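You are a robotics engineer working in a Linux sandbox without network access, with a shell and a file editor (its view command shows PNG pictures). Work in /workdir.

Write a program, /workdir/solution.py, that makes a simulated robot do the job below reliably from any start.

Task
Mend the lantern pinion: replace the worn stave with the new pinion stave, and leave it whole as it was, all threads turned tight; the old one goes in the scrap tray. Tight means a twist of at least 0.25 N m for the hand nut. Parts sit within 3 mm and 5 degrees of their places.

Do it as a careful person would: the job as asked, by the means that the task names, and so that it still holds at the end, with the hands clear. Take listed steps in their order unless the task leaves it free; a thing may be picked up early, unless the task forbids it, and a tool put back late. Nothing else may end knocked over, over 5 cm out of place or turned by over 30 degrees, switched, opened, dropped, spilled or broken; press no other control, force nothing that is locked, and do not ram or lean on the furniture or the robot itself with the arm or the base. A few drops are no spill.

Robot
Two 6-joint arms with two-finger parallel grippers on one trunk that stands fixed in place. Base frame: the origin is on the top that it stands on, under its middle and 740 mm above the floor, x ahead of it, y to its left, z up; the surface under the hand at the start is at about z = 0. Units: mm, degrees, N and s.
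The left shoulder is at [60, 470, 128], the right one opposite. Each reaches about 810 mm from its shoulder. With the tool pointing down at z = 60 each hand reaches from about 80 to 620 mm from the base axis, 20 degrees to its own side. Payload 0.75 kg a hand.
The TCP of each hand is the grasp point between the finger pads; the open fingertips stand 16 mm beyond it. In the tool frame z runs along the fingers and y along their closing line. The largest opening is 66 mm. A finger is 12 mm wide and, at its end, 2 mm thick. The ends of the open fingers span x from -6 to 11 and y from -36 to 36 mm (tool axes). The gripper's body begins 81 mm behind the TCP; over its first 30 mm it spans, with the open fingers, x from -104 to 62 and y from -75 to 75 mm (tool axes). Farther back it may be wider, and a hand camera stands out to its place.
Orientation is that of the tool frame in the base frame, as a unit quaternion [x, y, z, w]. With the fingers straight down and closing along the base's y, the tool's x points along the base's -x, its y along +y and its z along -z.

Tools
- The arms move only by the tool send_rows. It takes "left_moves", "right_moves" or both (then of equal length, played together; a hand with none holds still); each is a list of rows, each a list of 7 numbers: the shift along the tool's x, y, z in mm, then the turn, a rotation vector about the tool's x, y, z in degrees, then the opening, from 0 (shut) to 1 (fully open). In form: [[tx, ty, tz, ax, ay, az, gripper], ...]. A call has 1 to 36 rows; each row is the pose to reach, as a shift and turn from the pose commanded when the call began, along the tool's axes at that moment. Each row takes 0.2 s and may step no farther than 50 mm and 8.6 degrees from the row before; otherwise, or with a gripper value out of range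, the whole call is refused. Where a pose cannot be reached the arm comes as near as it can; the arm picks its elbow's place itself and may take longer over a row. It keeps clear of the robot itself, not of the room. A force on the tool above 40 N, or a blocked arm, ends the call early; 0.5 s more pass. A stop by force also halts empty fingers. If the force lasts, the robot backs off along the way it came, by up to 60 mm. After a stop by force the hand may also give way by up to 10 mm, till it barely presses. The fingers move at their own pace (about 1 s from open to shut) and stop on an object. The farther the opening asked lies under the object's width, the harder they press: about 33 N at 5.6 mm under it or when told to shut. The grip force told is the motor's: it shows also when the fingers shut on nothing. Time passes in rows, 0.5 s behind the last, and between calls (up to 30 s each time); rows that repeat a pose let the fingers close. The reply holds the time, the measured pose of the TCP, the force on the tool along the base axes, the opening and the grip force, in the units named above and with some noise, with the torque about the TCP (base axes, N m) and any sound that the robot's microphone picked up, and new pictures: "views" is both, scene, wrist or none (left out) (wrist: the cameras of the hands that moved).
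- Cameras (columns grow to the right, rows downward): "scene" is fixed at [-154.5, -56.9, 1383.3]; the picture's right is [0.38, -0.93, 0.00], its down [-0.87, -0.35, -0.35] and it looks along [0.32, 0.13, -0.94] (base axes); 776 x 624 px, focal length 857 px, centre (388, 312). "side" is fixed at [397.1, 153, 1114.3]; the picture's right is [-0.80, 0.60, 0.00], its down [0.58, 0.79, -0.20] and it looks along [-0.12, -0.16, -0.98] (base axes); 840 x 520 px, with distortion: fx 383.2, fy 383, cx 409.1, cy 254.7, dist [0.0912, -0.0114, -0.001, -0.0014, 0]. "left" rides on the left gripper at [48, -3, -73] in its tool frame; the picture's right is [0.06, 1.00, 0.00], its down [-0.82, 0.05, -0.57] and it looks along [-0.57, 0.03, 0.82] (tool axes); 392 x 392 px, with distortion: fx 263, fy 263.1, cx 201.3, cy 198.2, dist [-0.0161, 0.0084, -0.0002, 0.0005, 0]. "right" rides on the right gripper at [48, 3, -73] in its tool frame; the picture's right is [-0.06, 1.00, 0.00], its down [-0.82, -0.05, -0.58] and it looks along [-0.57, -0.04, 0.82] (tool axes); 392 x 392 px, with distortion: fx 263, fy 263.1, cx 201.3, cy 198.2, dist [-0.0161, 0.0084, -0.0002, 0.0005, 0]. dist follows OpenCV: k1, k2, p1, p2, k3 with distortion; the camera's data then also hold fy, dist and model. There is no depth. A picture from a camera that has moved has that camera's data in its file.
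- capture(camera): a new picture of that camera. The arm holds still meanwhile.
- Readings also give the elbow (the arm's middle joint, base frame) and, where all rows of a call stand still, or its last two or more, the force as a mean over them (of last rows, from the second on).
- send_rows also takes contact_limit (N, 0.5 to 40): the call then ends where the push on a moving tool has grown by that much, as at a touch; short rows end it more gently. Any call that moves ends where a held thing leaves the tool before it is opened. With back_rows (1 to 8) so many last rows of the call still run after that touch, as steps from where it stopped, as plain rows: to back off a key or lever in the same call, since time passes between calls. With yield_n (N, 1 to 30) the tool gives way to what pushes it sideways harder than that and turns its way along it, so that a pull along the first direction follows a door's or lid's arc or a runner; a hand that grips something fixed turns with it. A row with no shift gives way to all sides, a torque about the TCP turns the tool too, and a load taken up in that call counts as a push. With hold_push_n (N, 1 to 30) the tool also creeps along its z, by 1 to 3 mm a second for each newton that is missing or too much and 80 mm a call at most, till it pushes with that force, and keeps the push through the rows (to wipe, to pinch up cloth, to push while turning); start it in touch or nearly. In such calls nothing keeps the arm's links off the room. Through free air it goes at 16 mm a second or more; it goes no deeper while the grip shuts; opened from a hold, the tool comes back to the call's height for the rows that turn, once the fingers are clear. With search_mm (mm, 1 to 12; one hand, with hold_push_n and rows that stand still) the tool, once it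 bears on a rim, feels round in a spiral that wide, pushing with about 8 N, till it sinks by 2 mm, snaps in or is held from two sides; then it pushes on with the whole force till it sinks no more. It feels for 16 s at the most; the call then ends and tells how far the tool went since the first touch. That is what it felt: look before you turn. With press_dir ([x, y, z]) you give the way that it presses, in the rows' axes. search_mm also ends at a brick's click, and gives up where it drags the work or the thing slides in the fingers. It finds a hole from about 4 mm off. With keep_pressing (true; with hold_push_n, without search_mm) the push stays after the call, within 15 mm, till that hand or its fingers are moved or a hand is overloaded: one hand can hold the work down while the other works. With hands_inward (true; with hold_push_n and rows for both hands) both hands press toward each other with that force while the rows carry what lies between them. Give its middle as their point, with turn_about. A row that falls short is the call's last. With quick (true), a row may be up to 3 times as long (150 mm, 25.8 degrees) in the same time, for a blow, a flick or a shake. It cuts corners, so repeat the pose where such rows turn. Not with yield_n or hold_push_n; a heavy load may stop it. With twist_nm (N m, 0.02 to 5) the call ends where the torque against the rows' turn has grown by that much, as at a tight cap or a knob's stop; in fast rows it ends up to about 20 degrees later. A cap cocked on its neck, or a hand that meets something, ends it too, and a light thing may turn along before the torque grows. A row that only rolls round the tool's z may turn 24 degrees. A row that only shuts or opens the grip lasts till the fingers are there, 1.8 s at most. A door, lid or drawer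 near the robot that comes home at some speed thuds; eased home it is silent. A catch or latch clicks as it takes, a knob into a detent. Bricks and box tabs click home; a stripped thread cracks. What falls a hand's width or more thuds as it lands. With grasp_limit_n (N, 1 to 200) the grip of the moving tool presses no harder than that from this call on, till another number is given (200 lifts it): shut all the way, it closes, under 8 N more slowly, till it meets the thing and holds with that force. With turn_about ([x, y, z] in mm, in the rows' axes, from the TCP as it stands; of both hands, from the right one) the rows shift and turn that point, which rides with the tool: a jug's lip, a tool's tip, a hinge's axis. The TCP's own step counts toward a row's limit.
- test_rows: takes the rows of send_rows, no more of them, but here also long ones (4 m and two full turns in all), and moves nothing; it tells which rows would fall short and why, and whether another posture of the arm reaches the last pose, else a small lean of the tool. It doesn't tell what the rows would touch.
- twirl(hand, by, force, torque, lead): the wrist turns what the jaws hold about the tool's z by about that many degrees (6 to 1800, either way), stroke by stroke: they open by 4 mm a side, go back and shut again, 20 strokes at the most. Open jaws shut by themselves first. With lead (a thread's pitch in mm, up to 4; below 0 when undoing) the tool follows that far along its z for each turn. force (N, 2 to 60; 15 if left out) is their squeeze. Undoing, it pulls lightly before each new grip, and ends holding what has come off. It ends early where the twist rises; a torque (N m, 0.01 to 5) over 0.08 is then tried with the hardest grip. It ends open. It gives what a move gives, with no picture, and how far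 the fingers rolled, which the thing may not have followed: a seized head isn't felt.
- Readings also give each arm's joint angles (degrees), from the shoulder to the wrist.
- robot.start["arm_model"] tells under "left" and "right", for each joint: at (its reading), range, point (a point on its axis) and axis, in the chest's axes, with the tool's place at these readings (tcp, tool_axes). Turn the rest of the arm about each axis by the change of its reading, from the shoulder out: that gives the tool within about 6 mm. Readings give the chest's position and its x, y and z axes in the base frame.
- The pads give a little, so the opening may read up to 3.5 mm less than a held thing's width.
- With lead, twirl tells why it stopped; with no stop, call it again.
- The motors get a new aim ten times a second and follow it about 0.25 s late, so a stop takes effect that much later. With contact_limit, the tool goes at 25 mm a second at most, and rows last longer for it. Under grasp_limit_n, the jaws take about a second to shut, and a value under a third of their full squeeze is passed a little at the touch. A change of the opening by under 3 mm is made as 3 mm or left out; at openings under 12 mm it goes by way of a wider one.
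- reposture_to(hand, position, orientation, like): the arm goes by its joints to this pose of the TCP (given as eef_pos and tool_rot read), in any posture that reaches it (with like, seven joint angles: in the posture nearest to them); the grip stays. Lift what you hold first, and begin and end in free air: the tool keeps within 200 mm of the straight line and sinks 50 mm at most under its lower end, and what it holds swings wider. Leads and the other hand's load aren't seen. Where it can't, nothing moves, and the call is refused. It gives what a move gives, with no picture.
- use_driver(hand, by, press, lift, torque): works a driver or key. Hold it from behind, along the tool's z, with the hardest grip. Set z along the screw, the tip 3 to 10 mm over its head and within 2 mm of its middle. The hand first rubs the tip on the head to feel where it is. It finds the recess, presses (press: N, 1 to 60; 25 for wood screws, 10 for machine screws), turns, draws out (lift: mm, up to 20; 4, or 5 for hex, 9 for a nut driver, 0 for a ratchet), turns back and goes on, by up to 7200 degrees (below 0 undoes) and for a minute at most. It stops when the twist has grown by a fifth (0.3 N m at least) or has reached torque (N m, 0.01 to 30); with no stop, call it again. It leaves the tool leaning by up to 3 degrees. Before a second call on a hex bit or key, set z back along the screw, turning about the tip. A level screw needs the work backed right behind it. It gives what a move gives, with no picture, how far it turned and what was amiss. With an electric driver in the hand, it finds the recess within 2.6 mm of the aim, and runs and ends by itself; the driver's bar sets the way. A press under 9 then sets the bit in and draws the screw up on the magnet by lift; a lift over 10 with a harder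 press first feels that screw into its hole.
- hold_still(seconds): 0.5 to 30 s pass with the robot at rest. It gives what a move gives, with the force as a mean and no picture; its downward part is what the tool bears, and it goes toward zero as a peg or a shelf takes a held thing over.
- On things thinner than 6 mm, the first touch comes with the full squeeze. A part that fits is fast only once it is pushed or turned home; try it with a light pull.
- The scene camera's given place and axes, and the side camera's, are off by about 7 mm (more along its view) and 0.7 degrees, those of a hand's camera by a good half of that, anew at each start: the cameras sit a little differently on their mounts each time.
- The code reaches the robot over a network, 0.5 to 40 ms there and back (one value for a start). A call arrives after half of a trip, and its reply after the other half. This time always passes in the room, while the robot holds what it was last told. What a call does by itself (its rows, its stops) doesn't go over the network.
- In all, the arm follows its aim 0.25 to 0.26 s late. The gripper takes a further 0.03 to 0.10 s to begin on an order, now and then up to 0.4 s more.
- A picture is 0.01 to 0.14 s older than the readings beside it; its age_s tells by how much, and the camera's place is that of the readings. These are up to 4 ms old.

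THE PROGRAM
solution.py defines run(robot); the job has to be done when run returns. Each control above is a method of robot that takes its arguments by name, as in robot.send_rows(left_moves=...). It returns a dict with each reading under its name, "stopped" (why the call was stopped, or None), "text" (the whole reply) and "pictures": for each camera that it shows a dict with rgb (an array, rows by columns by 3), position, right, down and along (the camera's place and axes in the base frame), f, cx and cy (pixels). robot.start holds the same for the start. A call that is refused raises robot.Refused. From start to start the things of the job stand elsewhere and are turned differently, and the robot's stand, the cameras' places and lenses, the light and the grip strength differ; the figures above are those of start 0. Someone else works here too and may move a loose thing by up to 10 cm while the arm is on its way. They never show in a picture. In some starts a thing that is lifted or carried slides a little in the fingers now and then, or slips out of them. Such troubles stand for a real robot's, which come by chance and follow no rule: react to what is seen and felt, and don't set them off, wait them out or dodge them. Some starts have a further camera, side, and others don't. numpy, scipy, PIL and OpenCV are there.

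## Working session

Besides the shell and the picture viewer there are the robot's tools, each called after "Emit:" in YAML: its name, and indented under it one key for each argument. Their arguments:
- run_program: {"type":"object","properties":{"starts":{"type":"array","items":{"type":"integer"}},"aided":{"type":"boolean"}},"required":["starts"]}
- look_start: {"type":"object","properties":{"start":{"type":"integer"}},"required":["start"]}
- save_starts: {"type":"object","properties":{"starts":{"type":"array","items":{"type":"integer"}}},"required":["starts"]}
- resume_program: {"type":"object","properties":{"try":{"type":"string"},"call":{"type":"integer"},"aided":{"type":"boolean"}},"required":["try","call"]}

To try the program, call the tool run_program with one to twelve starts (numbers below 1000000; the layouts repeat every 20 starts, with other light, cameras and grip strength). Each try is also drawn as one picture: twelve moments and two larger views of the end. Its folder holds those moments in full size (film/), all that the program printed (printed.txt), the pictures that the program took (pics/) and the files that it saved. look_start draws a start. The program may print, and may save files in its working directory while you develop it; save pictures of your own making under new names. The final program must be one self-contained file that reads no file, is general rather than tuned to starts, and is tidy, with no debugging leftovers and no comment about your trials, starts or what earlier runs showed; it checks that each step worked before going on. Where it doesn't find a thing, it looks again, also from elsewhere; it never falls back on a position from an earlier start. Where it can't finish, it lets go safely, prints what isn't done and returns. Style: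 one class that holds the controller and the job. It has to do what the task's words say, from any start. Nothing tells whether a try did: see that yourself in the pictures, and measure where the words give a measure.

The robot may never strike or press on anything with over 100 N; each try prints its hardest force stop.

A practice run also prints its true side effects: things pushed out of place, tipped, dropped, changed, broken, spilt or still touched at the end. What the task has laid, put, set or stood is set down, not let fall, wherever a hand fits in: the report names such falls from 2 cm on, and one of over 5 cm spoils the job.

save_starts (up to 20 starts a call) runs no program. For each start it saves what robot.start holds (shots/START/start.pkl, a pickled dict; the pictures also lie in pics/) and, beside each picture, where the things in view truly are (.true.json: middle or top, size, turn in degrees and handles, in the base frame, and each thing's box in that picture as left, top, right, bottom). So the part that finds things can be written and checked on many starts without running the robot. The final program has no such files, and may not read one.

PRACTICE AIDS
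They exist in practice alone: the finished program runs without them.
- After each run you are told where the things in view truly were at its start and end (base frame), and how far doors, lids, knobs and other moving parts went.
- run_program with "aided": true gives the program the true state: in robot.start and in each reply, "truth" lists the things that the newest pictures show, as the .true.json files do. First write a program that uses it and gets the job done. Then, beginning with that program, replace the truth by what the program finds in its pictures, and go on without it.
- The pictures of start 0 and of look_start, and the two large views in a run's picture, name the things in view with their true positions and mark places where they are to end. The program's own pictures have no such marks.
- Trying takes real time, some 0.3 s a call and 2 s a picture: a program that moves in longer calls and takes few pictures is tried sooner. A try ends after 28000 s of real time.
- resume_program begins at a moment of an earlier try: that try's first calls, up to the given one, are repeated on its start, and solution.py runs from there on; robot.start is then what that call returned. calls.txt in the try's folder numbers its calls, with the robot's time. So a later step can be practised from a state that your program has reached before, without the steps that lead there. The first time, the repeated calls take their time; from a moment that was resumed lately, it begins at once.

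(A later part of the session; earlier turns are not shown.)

```bash
cd /workdir && cat src/e_robot.py src/f_see.py
```

```text
# ---------------------------------------------------------------- the robot at its job

HOVER = 45.0
TRIES = 7
# How near to its foot and how far from it an arm picks things up.
NEAREST, FARTHEST = 200.0, 650.0
# The twist that is read, friction included, when the hand nut is safely tight, in N m.
TIGHT = 0.52
# Degrees by which a hand leans to grip: those that suit the pinion, and all that it can take.
LEANS = (14, 18, 22, 26, 30, 35, 40)
SLANTS = (*LEANS, 47, 54, 7, 0, -10, -20, -28, -34, -40)
# About how far each joint stops short of its command.
FRICTION = np.radians([0.15, 0.75, 0.5, 0.3, 0.45, 0.3])
# About how far each joint sags under the arm's weight, and how far it gives for each N mm of load.
SAG = np.radians([0, 0.75, 0, 0, 0, 0])
GIVE = np.radians([0.25, 0.25, 0.25, 0.8, 0.8, 0.8]) / 1000


class PinionMender:
    def __init__(self, robot):
        self.robot = robot
        self.arms = [new_arm(robot.start, hand) for hand in ("left", "right")]
        self.take_in(robot.start)
        self.stand = self.board = self.main = None
        self.touched = self.snapped = False
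        self.parts, self.kept, self.shunned = {}, [], []

    def note(self, *words):  # DEV
        pass  # DEV

    def keep(self, name, pic, items):  # DEV
        pass  # DEV

    def other(self, arm):
        return self.arms[arm is self.arms[0]]

    # ------------------------------------------------------------ talking to the robot

    def take_in(self, reply):
        self.reply = reply
        for arm in self.arms:
            if arm.hand + "_eef_pos" in reply:
                arm.q = read_angles(arm, reply)
                arm.width = reply[arm.hand + "_grip_width"]
                arm.force = np.array(reply[arm.hand + "_contact_force"], float)
                arm.moment = np.array(reply[arm.hand + "_moment"], float)

    def play(self, arm, rows, command, views="none", **options):
        """Plays rows that end at this command; tells why they were stopped, if they were."""
        moves = [[*map(float, row[:3]), *map(float, np.degrees(row[3:])), arm.opening / FULL_OPENING] for row in rows]
        try:
            reply = self.robot.send_rows(**{arm.hand + "_moves": moves}, views=views, **options)
        except self.robot.Refused as refusal:
            raise Trouble(f"a move was refused ({refusal})")
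        self.take_in(reply)
        stopped = reply["stopped"] or ("out of reach" if "out of reach" in reply["text"] else None)
        arm.command = chain(arm, arm.q)[0] if stopped else command
        self.snapped = "snap" in reply["text"] or self.snapped and "pop" not in reply["text"]
        if arm.held and ("left the tool" in str(stopped) or arm.width < min(arm.held.width, arm.held.height) / 3):
            part, arm.held = arm.held, None
            part.last = (self.tool(arm) @ part.in_hand)[:3, 3]
            raise Trouble(f"the {part.name} has left the fingers")
        return stopped

    def aim(self, arm):
        """The joint angles that are commanded."""
        q = angles_for(arm, arm.command, arm.q, truly=False)
        if q is None:
            q, arm.command = arm.q, chain(arm, arm.q)[0]
        return q

    def tool(self, arm):
        return true_pose(arm, arm.q)

    def send(self, arm, commands, views="none", **options):
        """Plays a list of commanded poses; tells why it was stopped, if it was."""
        for first in range(0, len(commands), 36):
            part = commands[first:first + 36]
            stopped = self.play(arm, [gap(arm.command, T) for T in part], part[-1],
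                                views if first + 36 >= len(commands) else "none", **options)
            if stopped:
                return stopped
        return None

    def grip(self, arm, opening):
        arm.opening = float(opening)
        self.send(arm, [arm.command] * 2)

    def relax(self, arm):
        """Takes the push off whatever the hand bears on."""
        self.send(arm, [arm.command @ step(gap(arm.command, chain(arm, arm.q)[0]) * k / 3) for k in (1, 2, 3)])

    def strain(self, arm, force):
        """With a hand that is held fast, pulls straight up with about this force, or pushes if it is below 0."""
        self.relax(arm)
        T, points, axes = chain(arm, arm.q)
        load = force * np.cross(axes, apply(T, PAD) - points) @ UP
        self.send(arm, [chain(arm, arm.q - SAG + GIVE * load * share)[0] for share in (0, 0.33, 0.67, 1, 1)])
        self.note("strain", force, self.tool(arm)[:3, 3].round(1), arm.force)  # DEV

    def roll(self, arm, degrees, pace=22.0, **options):
        """Turns the tool about its own axis; tells why it was stopped, if it was."""
        n = int(np.ceil(abs(degrees) / pace))
        rows = [np.r_[NONE, UP * np.radians(degrees) * min(k / n, 1)] for k in range(1, min(n + 2, 37))]
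        return self.play(arm, rows, arm.command @ step(rows[-1]), **options)

    # ------------------------------------------------------------ moving

    def move(self, arm, postures, pace):
        """Leads the joints through these postures, the tool at about pace mm for each row."""
        commands, here, last = [], self.aim(arm), arm.q
        for wanted in postures:
            lead = FRICTION * np.tanh((wanted - last) / (2 * FRICTION))
            ahead = wanted + lead
            poses = [chain(arm, here + s * (ahead - here))[0] for s in np.linspace(0, 1, 9)]
            steps = np.array([gap(A, B) for A, B in zip(poses, poses[1:])])
            longest, widest = np.linalg.norm(steps[:, :3], axis=1).max(), np.linalg.norm(steps[:, 3:], axis=1).max()
            n = int(np.ceil(8 * max(longest / pace, np.degrees(widest) / min(6.0, pace / 3.5), 0.1)))
            commands += [chain(arm, here + min(k / n, 1) * (ahead - here))[0] for k in range(1, n + 2)]
            here, last = ahead, wanted
        stopped = self.send(arm, commands + commands[-1:])
        if stopped:
            raise Trouble(f"the {arm.hand} hand was stopped on its way ({stopped})")
        self.note("  lag", (self.tool(arm) - true_pose(arm, wanted))[:3, 3].round(1), np.degrees(arm.q - wanted).round(2), np.degrees(lead).round(2))  # DEV
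        arm.command = arm.command @ step(0.7 * gap(arm.command, chain(arm, arm.q + lead)[0]))

    def travel(self, arm, goal, opening=None):
        """Takes the hand through free air to about this true pose."""
        if opening is not None:
            arm.opening = float(opening)
        self.move(arm, self.route(arm, goal), 18.0 if arm.held else 28.0)

    def tip(self, arm):
        """The point that is steered, in the tool's frame: the foot of what is held, else the pads."""
        return arm.held.in_hand[:3, 3] if arm.held else PAD

    def nudge(self, arm, shift, twist=NONE, **options):
        """Moves the command on by a shift, and a turn about the tip, that are given in true axes."""
        R, tip = self.tool(arm)[:3, :3], pose(self.tip(arm))
        return self.send(arm, [arm.command @ tip @ step(np.r_[shift @ R, twist @ R]) @ inv(tip)], **options)

    def miss(self, arm, goal):
        tool, tip = self.tool(arm), self.tip(arm)
        return apply(goal, tip) - apply(tool, tip), rotvec(goal[:3, :3] @ tool[:3, :3].T)

    def steer(self, arm, goal, within=0.8, height=2.0, stride=3.0, push=22.0, until=None, guided=False):
        """Brings the tool to a true pose in small corrected steps, going down only while it is on line,
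        unless it is guided. With until "above" or "below" it ends once it is past the goal's height that
        way. Tells whether it got there; it gives up after so many mm of push without progress."""
        idle, stuck, tries, last, rise = 0, 0, 0, np.inf, 0.0
        for _ in range(80):
            shift, twist = self.miss(arm, goal)
            aside, askew = np.hypot(*shift[:2]), np.degrees(np.linalg.norm(twist))
            self.note("  steer", shift.round(1), np.degrees(twist).round(1), arm.force, np.degrees(arm.q - self.aim(arm)).round(2))  # DEV
            level = {None: abs(shift[2]) < height * (1 + 0.03 * tries), "below": shift[2] > 0, "above": shift[2] < 0}[until]
            tries += abs(shift[2]) < 2 * height
            slack = 1 + 0.04 * tries
            if level and (until or aside < within * slack and askew < 1.2 * slack):
                return True
            if rise:
                still, resisted = abs(last - shift[2]) < 0.25, rise * arm.force[2] < 0
                idle, stuck = still * (idle + abs(rise)), still * (stuck + abs(rise) * resisted)
            if stuck > push or stuck and abs(arm.force[2]) > 25:
                return False
            least = stride if idle > 2 else {None: 1.0, "below": 1.5, "above": stride}[until]
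            rise = 0.0 if level else np.sign(shift[2]) * np.clip(0.45 * abs(shift[2]), least, stride)
            if aside > 2.5 * within and rise < 0 and not guided:
                rise = 0.0
            if guided:
                side = 0.7 * shift[:2] * max(0, 1 - 0.8 / (aside + 1e-6))
            else:
                side = np.where(np.abs(shift[:2]) > 0.4 * within, 0.7 * shift[:2], 0)
            twist = np.where(np.abs(twist) > np.radians(0.7), 0.5 * twist, 0)
            last = shift[2]
            if self.nudge(arm, np.r_[np.clip(side, -8, 8), rise], np.clip(twist, -0.06, 0.06)):
                return False
        return False

    def lift(self, arm, by, **options):
        """Goes straight up by at least so much; tells whether it got there."""
        return self.steer(arm, raised(self.tool(arm), by), until="above", guided=True, **options)
    # ------------------------------------------------------------ seeing

    def resting(self, without=None):
        return [part for part in self.parts.values() if part.T is not None and part is not without]

    def scenery(self, board=True):
        """What stands where it was built, in the stand's frame; other things only hide it."""
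        back = inv(self.stand)
        held = [placed(arm.held.shape, back @ self.tool(arm) @ arm.held.in_hand, False) for arm in self.arms if arm.held]
        return joined([STAND, placed(BOARD, back @ self.board, board), *held,
                       *[placed(part.shape, back @ part.T, part.mounted and part.landmark) for part in self.resting()]])

    def obstacles(self, without=None):
        """The solids of all things at rest."""
        return joined([placed(STAND, self.stand, False), placed(BOARD, self.board, False),
                       *[placed(part.shape, part.T, False) for part in self.resting(without)]]).solids

    def hand_solids(self, arm):
        return placed(hand_shape(arm.width), self.tool(arm), False).solids

    def seat(self, arm, pic):
        """Gives a hand's picture its true place."""
        tool = self.tool(arm)
        pic.eye, pic.arm, pic.solids = tool @ camera_seat(arm), arm, self.hand_solids(self.other(arm))
        pic.blind[:] = 0
        blind_fingers(pic, tool, arm.width)

    def see_fingers(self, arm, data):
        """Learns from the fingers in a hand's picture how its camera is seated."""
        pic = picture(data)
        pic.eye = camera_seat(arm)
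        doubt = adjoint(pic.eye) @ np.linalg.cholesky(arm.errors_cov[15:, 15:] + spread(0.3, 0.05) ** 2)
        found = search(pic, fingers(arm.width), np.eye(4), doubt, 36, scales=(0.88, 0.94, 1, 1.06, 1.12))
        self.note("fingers", arm.hand, found.good, found.seen)  # DEV
        if found.share > 0.7:
            arm.finger_sights.append(sight_of(found, np.eye(4), np.eye(4), pic.eye, None))
            calibrate(arm)

    def shift_stand(self, T):
        self.note("stand moved", gap(self.stand, T)[[0, 1, 5]] * [1, 1, 57.3])  # DEV
        for part in self.resting():
            if part.mounted:
                part.T = T @ inv(self.stand) @ part.T
        self.stand = T

    def pose_doubt(self, pic, T):
        """What the doubt of a hand's camera does to the pose T of a thing that it sees."""
        return adjoint(inv(T) @ self.tool(pic.arm)) @ camera_doubt(pic.arm, pic.arm.q)

    def follow_stand(self, pic):
        """Finds where the stand has got to, if a hand's picture shows enough of it."""
        stand, doubt = self.scenery(board=False), self.pose_doubt(pic, self.stand)
        slide = spread(3, 1.5)[:, [0, 1, 5]]
        found = search(pic, stand, self.stand, np.c_[slide, doubt], 12)
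        astray = found.seen >= 100 and found.share < 0.45
        if astray:
            poses = self.stand @ poses_of(around(115, 4), around(115, 4), 0, 0, 0, around(30, 5))
            found = hunt([pic], stand, poses, np.c_[slide, doubt], apart=6.0, blur=2.5)
            self.note("stand astray", found.good, found.seen)  # DEV
        if found.good >= 60 and found.share > 0.6:
            self.touched = astray
            if astray or np.linalg.norm(found.moved[:3]) > 0.35:
                self.shift_stand(found.start @ step(slide @ found.moved[:3]))
            if astray:
                raise Trouble("the stand has been moved")

    def look(self, arm):
        """Takes a hand's picture and learns from the stand and the board in it where the hand truly is."""
        self.send(arm, [arm.command], views="wrist")
        pic, tool = picture(self.reply["pictures"][arm.hand]), self.tool(arm)
        self.seat(arm, pic)
        if len(arm.sights) >= 4:
            found = fit([pic], self.scenery(board=False), self.stand, self.pose_doubt(pic, self.stand))
            if self.touched or found.seen >= 100 and found.share < 0.45:
                self.follow_stand(pic)
        doubt = self.pose_doubt(pic, self.stand)
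        if arm.sights:
            found = search(pic, self.scenery(), self.stand, doubt, 15 if len(arm.sights) < 4 else 6)
        else:
            found = search(pic, self.scenery(), self.stand, doubt, 54, rolls=(-5, 0, 5), scales=(0.92, 1, 1.08))
        pic.sure = found.good >= 40 and found.share > 0.6 and not self.touched
        if pic.sure:
            arm.sights.append(sight_of(found, self.stand, tool, pic.eye, arm.q))
            calibrate(arm)
            self.seat(arm, pic)
        self.note("look", arm.hand, found.good, found.seen, "moved", gap(tool, self.tool(arm))[:3].round(2), "strain", round(np.linalg.norm(found.moved), 1))  # DEV
        self.keep("look", pic, [(self.scenery(), self.stand)])  # DEV
        return pic

    def see_part(self, pics, part, rises=0):
        """Sharpens the pose of a part that should rest about where it is thought to, or higher by one of the
        rises; tells whether it does. A loose part may also lean on something or be the other way up, and
        is taken on trust while it is hidden."""
        lying, solids = tilt_of(part.T) > 20, self.obstacles(part)
        spins = around(30, 6) if part.period == 60 else around(12, 4) if lying else 0
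        if part.mounted:
            guesses = [(0, part.T, 0, spins, spread([0.4, 0.4, 1.5], [0.3, 0.3, 4]))]
        else:
            level, leaning, shifts = spread([2, 2, 0.2], [0.3, 0.3, 4]), spread([2, 2, 1.5], [8, 8, 4]), around(8, 2)
            guesses = [(0, part.T, 0, 0, level), (5, part.T, shifts, spins, level), (17, part.T, shifts, spins, leaning)]
            guesses += [(17, part.T @ overturned(part), shifts, spins, level)] * (part.kind in ("cap", "nut"))
        fits = []
        for handicap, T, shifts, turns, doubt in guesses:
            rest = pose(NONE, T[:3, :3])
            doubt = adjoint(inv(rest)) @ doubt
            if not pics[-1].sure or not part.mounted:
                doubt = np.c_[doubt, self.pose_doubt(pics[-1], T)]
            found = hunt(pics, part.shape, pose(T[:3, 3]) @ poses_of(shifts, shifts, rises, 0, 0, turns) @ rest, doubt, solids)
            fits.append((found.good >= 12 and found.share > 0.48, merit(found) - handicap, found, rest))
        if not part.mounted and fits[0][2].seen < 22:
            return True
        sound, _, found, rest = max(fits, key=lambda each: each[:2])
        self.note("part", part.name, found.good, found.seen, [each[1] for each in fits], gap(part.T, found.T)[:3].round(1), np.degrees(gap(part.T, found.T)[3:]).round(1), found.T[:3, 3].round(1))  # DEV
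        for pic in pics:  # DEV
            self.keep("part", pic, [(part.shape, found.T, solids)])  # DEV
        if sound:
            T = upright(0, 0, 0, yaw_of(found.T @ inv(rest)) if part.period or lying else 0) @ rest
            place = np.r_[part.T[:2, 3], found.T[2, 3]] if part.mounted else middle_of(part, found.T) - middle_of(part, T)
            part.T = pose(place) @ T
        return sound

    def lose(self, part, why):
        """Gives up a part's place, so that it is looked for anew."""
        part.last, part.T = middle_of(part, part.T), None
        raise Trouble(why)

    def confirm(self, pics, part, rises=0):
        """Like see_part, but a part that isn't there counts as lost."""
        axis = part.T[:3, 2]
        if not self.see_part(pics, part, rises):
            self.lose(part, f"the {part.name} isn't where it was")
        if part.T[:3, 2] @ axis < 0:
            raise Trouble(f"the {part.name} lies the other way round")

    def ground(self, places, without=None):
        """The points of the highest surface over these level places."""
        on_board = (np.abs(apply(inv(self.board), np.c_[places, np.zeros(len(places))])[:, :2] - [54.3, 0]) < [174, 468]).all(1)
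        points = np.c_[places, BOARD_TOP * on_board]
        for solid in self.obstacles(without):
            top = apply(solid[0], UP * solid[2])[2]
            over = distances(solid, np.c_[places, np.full(len(places), top - 1)]) < 0
            points[over, 2] = np.maximum(points[over, 2], top)
        return points

    def seats(self, part):
        """The poses that a part can have in the pinion and in the holders, and whether it is then mounted."""
        if part.kind in STACK:
            heights = np.arange(part.seat, SHAFT_TOP + 1, 1.5)
            return [(self.stand @ poses_of(0, 0, heights, 0, 0, np.arange(0, part.period or 1, 6)), True)]
        if part.kind != "stave":
            return []
        holes = [pose(hole) for hole in apply(self.board, HOLDER_HOLES) if clearance(self.obstacles(part), hole[None] + UP * 60) > 0]
        sockets = [] if part.home is None else [(self.stand @ poses_of(*part.home, 0, 0, 0), True)]
        return sockets + [(np.array(holes), False)]

    def spy(self, pics, part, point, reach):
        """The likely poses of a part up to reach from a point, the likeliest first, each with its credit and
        whether it is mounted. They are sought in the first picture and checked in the others."""
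        pic, solids, eye = pics[0], self.obstacles(part), pics[0].eye[:3, 3]
        pitch = np.linalg.norm(point - eye) / (60 if girth(part.shape) > 40 else 85)
        places = self.ground(point[:2] + lattice(around(reach, pitch), around(reach, pitch)), part)
        places = places[shows(pic, project(pic, apply(inv(pic.eye), places + UP * 8)), 8)
                        & ~hidden(solids, eye, places + UP * 20, -1.0) & (np.linalg.norm(places - eye, axis=1) < 480)]
        places = np.array([pose(place) for place in places]).reshape(-1, 4, 4)
        seats, finds = self.seats(part), []
        for k, (poses, mounted) in enumerate(seats + [(products(places, rest), False) for rest in rests(part)]):
            poses = poses[np.abs(poses[:, :2, 3] - point[:2]).max(1) < reach + part.height]
            rivals = solids * (k >= len(seats) and part.kind != "tray")
            poses = unhindered(part, tinted(pic, part.shape, poses, *part.tint), rivals)
            if not len(poses):
                continue
            level = adjoint(inv(pose(NONE, poses[0, :3, :3])))
            doubt = spread(1.0, 1.0) if mounted else level @ spread([2.5, 2.5, 0.8], [3, 3, 4])
            found = hunt([pic], part.shape, poses, doubt, solids, keep=45, apart=7.0, blur=2.2,
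                         rank=lambda found: credit(found) * len(unhindered(part, found.T[None], rivals)))
            if not len(unhindered(part, found.T[None], rivals)):
                continue
            T = found.start
            if not mounted:
                T = upright(0, 0, 0, rotvec(found.T[:3, :3] @ T[:3, :3].T)[2]) @ T
                T[:3, 3] += middle_of(part, found.T) - middle_of(part, T)
            credits = [credit(found)] + [credit(search(other, part.shape, found.T, doubt, 6, solids)) for other in pics[1:]]
            finds.append(Record(T=T, mounted=mounted, credit=(np.mean(credits) + min(credits)) / 2 + 0.08 * (k < len(seats))))
            self.note("spy", part.name, mounted, found.good, found.seen, "credit", np.round(credits, 2), found.T[:3, 2:].T.round(1).ravel())  # DEV
            self.keep("spy", pic, [(part.shape, found.T, solids)])  # DEV
        return sorted((find for find in finds if find.credit > 0.42), key=lambda find: -find.credit)

    def look_both(self, arm):
        return [self.look(self.other(arm)), self.look(arm)]

    def see_held(self, arm, both=False):
        """Measures how a part lies in the fingers, with the hand's own camera and perhaps the other's."""
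        part = arm.held
        pics = self.look_both(arm) if both else [self.look(arm)]
        pads = self.tool(arm) @ pose(PAD)
        grasp = pose(-PAD) @ part.in_hand
        doubt = np.c_[adjoint(inv(grasp)) @ spread([1.2, 0.5, 1.2], [1, 2, 1]), spread(0, 3)[:, 5]]
        slips = poses_of(around(8, 2), 0, around(8, 2), 0, around(15, 3), 0)
        spins = poses_of(0, 0, 0, 0, 0, around(part.period / 2.5, 4))
        stayed = fit(pics, part.shape, pads @ grasp, doubt, self.obstacles())
        slid = hunt(pics, part.shape, products(pads @ slips @ grasp, spins), doubt, self.obstacles())
        found = slid if merit(slid) > merit(stayed) + 4 + 0.08 * stayed.seen else stayed
        self.note("held", part.name, (stayed.good, stayed.seen), (slid.good, slid.seen), found is slid, gap(pads @ grasp, found.T)[:3].round(1), np.degrees(gap(pads @ grasp, found.T)[3:]).round(1), "at", found.T[:3, 3].round(1), round(tilt_of(found.T), 1), round(np.degrees(yaw_of(found.T)), 1))  # DEV
        for pic in pics:  # DEV
            self.keep("held", pic, [(part.shape, found.T, self.obstacles())])  # DEV
        if found.good >= 12 and found.share > 0.5:
            part.in_hand = inv(self.tool(arm)) @ found.T
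```

```bash
cd /workdir && cat src/c_parts.py && cat dev.py && cat lg.sh
```

```text
# ---------------------------------------------------------------- the things (each about its own foot)

BOARD_TOP = 12.0
SHAFT_TOP = 206.0
TENON_TOP = 147.0
THREAD_TOP = 187.0
PITCH = 1.75
TRAY_FLOOR = 4.0
SOCKETS = 41.0 * spokes(6) + UP * 61.0
HOLDER_HOLES = np.array([[10.0, -205.1, BOARD_TOP], [10.0, -255.1, BOARD_TOP]]
                        + [[100.0, -280.4 + 50.1 * k, BOARD_TOP] for k in range(-2, 3)])


def lobes(low, high):
    """The edges of the hand nut's six lobes."""
    out = spokes(60)
    wave = np.cos(6 * np.arctan2(out[:, 1], out[:, 0]))
    points = out * (17.9 + 1.7 * wave + 0.3 * wave ** 2)[:, None]
    along = unit(np.roll(points, -1, 0) - np.roll(points, 1, 0))
    wall = np.cross(along, UP)
    rows = [corner(points + UP * low, along, -UP, wall, ANY), corner(points + UP * high, along, wall, UP, ANY)]
    for tip in spokes(6, 0):
        for sense in (1, -1):
            past = 0.7 * sense * np.cross(UP, tip)
            ends = 16 * tip + np.outer([low + 1, high - 1][::sense], UP)
            rows.append(line(*ends, 3, ANY, radius=3.9, front=tip - past, back=tip + past))
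    return np.vstack(rows)


def stave_shape(waist, key):
    heights = np.linspace(16, 70, 16)
    radii = np.interp(np.abs(heights - 43), [0, 19], [waist, 8.45])
    return shape(
        [*[sides(z - 2, z + 2, r, 1, key) for z, r in zip(heights, radii)], sides(3, 12, 6, 3, key), sides(74, 83, 6, 3, key),
         foot(UP * 13, 8.45, 14, key), ring(UP * 73, 8.45, 14, key, side=-1), ring(UP * 73, 8.45, 14, ANY, side=1),
         ring(UP * 86, 4, 10, key, side=-1), foot(UP * 86, 4, 10, key, face=-UP), foot(NONE, 4, 10, key)],
        [cylinder(2, 84, min(waist, 6)), cylinder(13, 73, waist), cylinder(13, 25, 8.5), cylinder(61, 73, 8.5)])


STAND = shape(
    [block(0, 0, 75, 85, BOARD_TOP, 47.9, 6, WARM, radius=4.3),
     *[ring([58.05 * a, 68.05 * b, 49.1], 5.6, 12, DARK) for a in (-1, 1) for b in (-1, 1)],
     ring(UP * 72.5, 57.6, 64, LIGHT, side=1), foot(UP * 61, 57.8, 64, DARK),
     *[ring([x, y, 74], 6.15, 14, DARK) for x, y, _ in SOCKETS],
     sides(80, 160, 8, 10, ANY), sides(170, 203, 5.7, 8, ANY)],
    [box(0, 0, BOARD_TOP, 47, 74.5, 84.5), cylinder(46, 60, 48), cylinder(60, 74, 57.5), cylinder(74, 165, 8),
     cylinder(165, SHAFT_TOP, 6)])
BOARD = shape(
    [block(10, -230.1, 16.9, 42.1, BOARD_TOP, 23.7, 8, WARM, crease=LIGHT, feet=False),
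     block(100, -280.4, 17.1, 117.2, BOARD_TOP, 23.7, 10, WARM, crease=LIGHT, feet=False),
     *[ring([x, y, 23.7], 6.2, 10, DARK) for x, y, _ in HOLDER_HOLES],
     block(54.3, 0, 174, 468, 0, BOARD_TOP, 20, -WARM, feet=False)],
    [box(10, -230.1, BOARD_TOP, 23.7, 16.9, 42.1), box(100, -280.4, BOARD_TOP, 23.7, 17.1, 117.2)])
DISC = shape(
    [ring(UP * 15.3, 57.8, 80, LIGHT, side=1), ring(UP * 16, 57.9, 80, WARM, side=-1),
     foot(UP * 1.2, 57.8, 48, DARK), foot(UP * 14.6, 57.8, 48, DARK, face=-UP),
     ring(UP * 1.2, 57.8, 48, LIGHT, side=1, face=-UP),
     *[ring([x, y, 16], 6.15, 14, DARK) for x, y, _ in SOCKETS],
     *[ring([x, y, 0], 6.15, 10, DARK, face=-UP) for x, y, _ in SOCKETS],
     foot(UP * 16.1, 18.85, 32, DARK), sides(18, 32, 18.85, 4, DARK),
     ring(UP * 33.9, 18.85, 32, ANY), ring(UP * 33.9, 8.4, 20, DARK)],
    [cylinder(0, 16, 58), cylinder(16, 34, 19)])
WASHER = shape(
    [ring(UP * 8, 22, 48, ANY), foot(NONE, 22, 40, ANY), ring(UP * 8, 6.5, 16, ANY),
     ring(NONE, 22, 48, ANY, face=-UP), foot(UP * 8, 22, 40, ANY, face=-UP), sides(1, 7, 22, 3, ANY)],
    [cylinder(0, 8, 22)])
NUT = shape(
    [lobes(4.7, 17.7), lathe([(0, 0), (12, 0), (20, 4.7)], 24, ANY), sides(1, 4, 12, 2, ANY),
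     foot(UP * 4.7, 12, 24, ANY, face=-UP), ring(UP * 17.6, 6.3, 16, ANY), ring(NONE, 6.3, 16, DARK, face=-UP)],
    [cylinder(0, 4.5, 12), cylinder(4.5, 18, 16.5)])
CAP = shape(
    [lathe([(0, 0), (11, 0), (11, 16), (7, 20), (0, 20)], 24, RED), sides(1, 15, 11, 6, RED),
     ring(NONE, 6.6, 16, DARK, face=-UP)],
    [cylinder(0, 16, 11), cylinder(16, 20, 7)])
STAVE, WORN_STAVE = stave_shape(8.45, ANY), stave_shape(5.0, DARK)
TRAY = shape(
    [*[line([a * 53.5, b * 66, 32], [a * 53.5, 0, 32], 10, ANY) for a in (-1, 1) for b in (-1, 1)],
     *[line([a * 46, b * 73.5, 32], [0, b * 73.5, 32], 7, ANY) for a in (-1, 1) for b in (-1, 1)],
     block(0, 0, 50.5, 70.5, 0, 5, 10, ANY, crease=ANY, feet=False)],
    [*[box(a * 53.5, 0, 0, 31, 1.5, 75) for a in (-1, 1)], *[box(0, b * 73.5, 0, 31, 55, 1.5) for b in (-1, 1)],
     box(0, 0, 0, TRAY_FLOOR, 55, 75)])
# What the hands keep clear of besides: the table and the robot's mast; an arm's foot; the board itself and
# whatever stands behind it.
TABLE = [box(0, 0, -50, -4, 2000, 2000), cylinder(0, 95, 58), box(-90, 0, 0, 900, 118, 30)]
FOOT = shape([], [cylinder(0, 22, 108), cylinder(0, 190, 62)])
BENCH = shape([], [box(54.3, 0, 0, BOARD_TOP - 4, 174, 468), box(492, 0, 0, 330, 200, 600)])


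def fingers(width):
    """The fingers' edges as the hand's camera sees them, in the tool's frame."""
    rows = []
    for side in (1, -1):
        for a, b, n in (([-1.4, 0, 16], [7.4, 0, 16], 6), ([-18.4, 4.6, -30], [-2.3, 0.1, 14.6], 24),
                        ([8.3, 2.5, 14.6], [15.4, 17.6, -20], 20)):
            a, b = (np.array([a, b]) + [0, width / 2, 0]) * [1, side, 1]
            rows.append(line(b, a, n, DARK) if side > 0 else line(a, b, n, DARK))
    return shape(rows)


# The gripper's body as boxes from corner to corner: rail, camera, mount, motor and wrist.
BODY = np.array([[[-39, -78, -107], [30, 78, -70]], [[30, -17, -95], [64, 17, -69]], [[-118, -28, -140], [-39, 28, -90]],
                 [[-44, -30, -175], [24, 30, -107]], [[-45, -45, -230], [45, 45, -175]]])


def hand_points(width):
    """Points all over the gripper at this opening, in the tool's frame."""
    points = []
    for back in (0, 4, 8, 13, 18, 24, 30, 38, 46, 54, 62, 70, 78):
        xs = np.linspace(-2 - 0.37 * back, 8 + min(0.3 * back, 22), 3 + back // 12)
        ys = width / 2 + np.linspace(0.05 * back, 2.5 + 0.44 * back, 2 + back // 20)
        points += [[x, side * y, 16 - back] for x in xs for y in ys for side in (1, -1)]
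    for low, high in BODY:
        grid = lattice(*[np.linspace(a, b, 2 + (b - a) // 14) for a, b in zip(low, high)])
        points += list(grid[((grid == low) | (grid == high)).any(1)])
    return np.array(points, float)


def hand_shape(width):
    """The gripper as solids, in the tool's frame."""
    solids = [box(*(low + high)[:2] / 2, low[2], high[2], *(high - low)[:2] / 2) for low, high in BODY]
    for near, far in ((0, 8), (8, 18), (18, 32), (32, 52), (52, 70), (70, 86)):
        solids += [box(3 - 0.05 * far, side * (width / 2 + 1.25 + 0.22 * far), 16 - far, 16 - near, 5 + 0.32 * far, 1.25 + 0.22 * far)
                   for side in (1, -1)]
    return shape([], solids)


# For each kind of part: its shape and height; the heights of its foot in the pinion and where it first
# meets the pinion; the height over its foot at which it is gripped, its width in the fingers and how wide
# they open for it; after how many degrees it looks the same (0 if round); the hand's turns against it at
# which the grip is square; the tilts at which it can come to rest; and a tint that it has at least.
KINDS = {
    "cap": Record(shape=CAP, height=20, seat=196, mouth=SHAFT_TOP, grip=11, width=20.5, opening=44, period=0,
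                  squares=np.arange(22.5, 360, 45), tilts=(0, 90, 135, 180), tint=(RED, 0.6)),
    "nut": Record(shape=NUT, height=18, seat=176, mouth=SHAFT_TOP, grip=11, width=34, opening=56, period=60,
                  squares=np.arange(0, 360, 60), tilts=(0, 90, 180), tint=(AMBER, 0.25)),
    "washer": Record(shape=WASHER, height=8, seat=168, mouth=SHAFT_TOP, grip=8.5, width=40, opening=64, period=0,
                     squares=np.arange(22.5, 360, 45), tilts=(0, 90), tint=(-AMBER, -0.7)),
    "disc": Record(shape=DISC, height=34, seat=134, mouth=SHAFT_TOP, grip=26, width=34.6, opening=58, period=60,
                   squares=np.arange(22.5, 360, 45), tilts=(0,), tint=(AMBER, 0.25)),
    "stave": Record(shape=STAVE, height=86, seat=61, mouth=74, grip=66, width=16, opening=29, period=0,
                    squares=np.arange(0, 360, 10), tilts=(0, 90), tint=(AMBER, 0.25)),
    "tray": Record(shape=TRAY, height=32, period=180, tilts=(0,), tint=(ANY, -1)),
}
STACK = ("cap", "nut", "washer", "disc")
PINION = joined([STAND, *[placed(KINDS[kind].shape, pose(UP * KINDS[kind].seat), kind != "nut") for kind in STACK],
                 *[placed(STAVE, pose(socket)) for socket in SOCKETS]])
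# What of the pinion looks the same however it is turned.
ROUND = shape([ring(UP * 149.5, 57.8, 40, LIGHT, side=1), ring(UP * 150, 57.9, 40, WARM, side=-1), foot(UP * 135, 57.8, 32, DARK),
               ring(UP * 176, 22, 20, ANY), placed(CAP, pose(UP * KINDS["cap"].seat)).edges[::2]])


def find_pinion(pic, doubt):
    """Where the whole pinion stands on its board, by a picture whose camera is off by the doubt (a factor
    in its own axes): the pose and its level variance, or None."""
    whole = joined([PINION, BOARD])
    places = poses_of(np.arange(120, 640, 5), around(540, 5), 0, 0, 0, 0)
    places = places[shows(pic, project(pic, apply(inv(pic.eye), places[:, :3, 3] + UP * 150)), 10)]
    if not len(places):
        return None
    places = peaks(scores(pic, ROUND, places, 2.0), places, 6, 25.0)
    poses = products(places, poses_of(around(4, 4), around(4, 4), 0, 0, 0, np.arange(0, 360, 4)))
    best = None
    for T in peaks(scores(pic, whole, poses, 2.5, 200), poses, 8, 5.0):
        loose = np.c_[spread(50, 10)[:, [0, 1, 5]], adjoint(inv(T) @ pic.eye) @ doubt]
        found = fit([pic], whole, T, loose, reaches=(7, 5, 3, 2))
        if best is None or merit(found) > merit(best):
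            best, place = found, T @ step(loose[:, :3] @ found.moved[:3])
            variance = 2500 * np.trace(np.linalg.inv(loose.T @ found.info @ loose + np.eye(9))[:2, :2])
    return (place, variance) if best.good > 150 and best.share > 0.45 else None


def new_part(name, kind, user, T=None, home=None):
    """user is the arm that has to get at the part; home is where it is put in, in the stand's frame."""
    return Record(name=name, kind=kind, user=user, T=T, home=home, mounted=T is not None, in_hand=None, last=None,
                  landmark=T is not None and kind in ("disc", "stave"), **vars(KINDS[kind]))


def grounded(part, R):
    """The pose with the turn R in which a part rests on the level z = 0, its middle over the origin."""
    T = pose(NONE, R)
    return pose(-np.r_[middle_of(part, T)[:2], extent(part, T)[0]], R)


def rests(part):
    """For each way in which a part can lie on a level surface, its poses about a point in all turns that differ."""
    ways = []
    for tilt in part.tilts:
        period = (180 if part.kind in ("stave", "washer") else 360) if tilt % 180 else part.period or 1
        rest = grounded(part, turn([0, np.radians(tilt), 0]) @ turn(UP * np.radians(part.period / 2)))
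        ways.append(poses_of(0, 0, 0, 0, 0, np.arange(0, period, 6 if period == 180 else 12)) @ rest)
    return ways


def unhindered(part, poses, solids):
    """Those of the poses at which a part doesn't reach into any of the solids."""
    core = min(girth(part.shape), part.height / 2)
    for z in np.unique([core, part.height / 2, part.height - core]):
        for solid in solids:
            poses = poses[distances(solid, poses[:, :3, 3] + z * poses[:, :3, 2]) > core - 3]
    return poses


def overturned(part):
    return pose(UP * part.height, turn([np.pi, 0, 0]))


def extent(part, T):
    """The heights of the lowest and the highest point of a part at T."""
    heights = apply(T, skin(part.shape))[:, 2]
    return heights.min(), heights.max()


def middle_of(part, T):
    return apply(T, UP * part.height / 2)
import sys,pickle,glob,json,time,os
_src='\n\n'.join(open(_f).read().strip('\n')+'\n' for _f in sorted(glob.glob('/workdir/src/[a-z]_*.py')))
_p=f'/tmp/built_{abs(hash(_src))%10**8}.py'; open(_p,'w').write(_src); exec(compile(_src,_p,'exec'))
np.set_printoptions(precision=2,suppress=True,linewidth=200)
def overlay(pic,items,scale=2.5,crop=None,text=None,blind=False):
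    rgb=pic.rgb.copy()
    if blind: rgb[pic.blind>0,2]=np.maximum(rgb[pic.blind>0,2],110)
    im=cv2.resize(rgb,None,fx=scale,fy=scale,interpolation=cv2.INTER_CUBIC)[:,:,::-1].copy()
    cols=[(0,255,0),(255,0,255),(255,255,0),(0,255,255),(0,0,255)]
    for k,it in enumerate(items):
        idx,pts,px,nr=lay(pic,it[0],it[1],it[2] if len(it)>2 else ())
        for p in px: cv2.circle(im,tuple(np.round(((p+0.5)*scale-0.5)*16).astype(int)),int(16*1.1),cols[k%5],-1,cv2.LINE_AA,4)
    if crop is not None:
        a=[int(c*scale) for c in crop]; im=im[max(a[1],0):a[3],max(a[0],0):a[2]].copy()
    if text: cv2.putText(im,text,(4,14),0,0.5,(0,255,255),1,cv2.LINE_AA)
    return im
def grid(ims,out='/workdir/view/m.png',cols=3):
    h=max(i.shape[0] for i in ims); w=max(i.shape[1] for i in ims); rows=(len(ims)+cols-1)//cols
    W=np.zeros((rows*h,cols*w,3),np.uint8)
    for k,i in enumerate(ims): W[(k//cols)*h:(k//cols)*h+i.shape[0],(k%cols)*w:(k%cols)*w+i.shape[1]]=i
    cv2.imwrite(out,W)
def stand_true(i):
    t=json.load(open(f'/workdir/shots/{i%20}/pics/000_scene.true.json'))
    c=[x for x in t['things'] if x['name']=='top disc'][0]['centre']; return upright(c[0],c[1],0)
#!/bin/bash
# lg.sh RUN:START from to [pattern to drop]
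awk -F'[[ ]' -v a=${2:-0} -v b=${3:-99999} '/^\[/{k=$2} k>=a && k<=b' runs/${1%:*}_start${1#*:}/log.txt | grep -v "${S:-  steer\|  lag}${4:+\\|$4}" | cut -c1-${W:-170}
```

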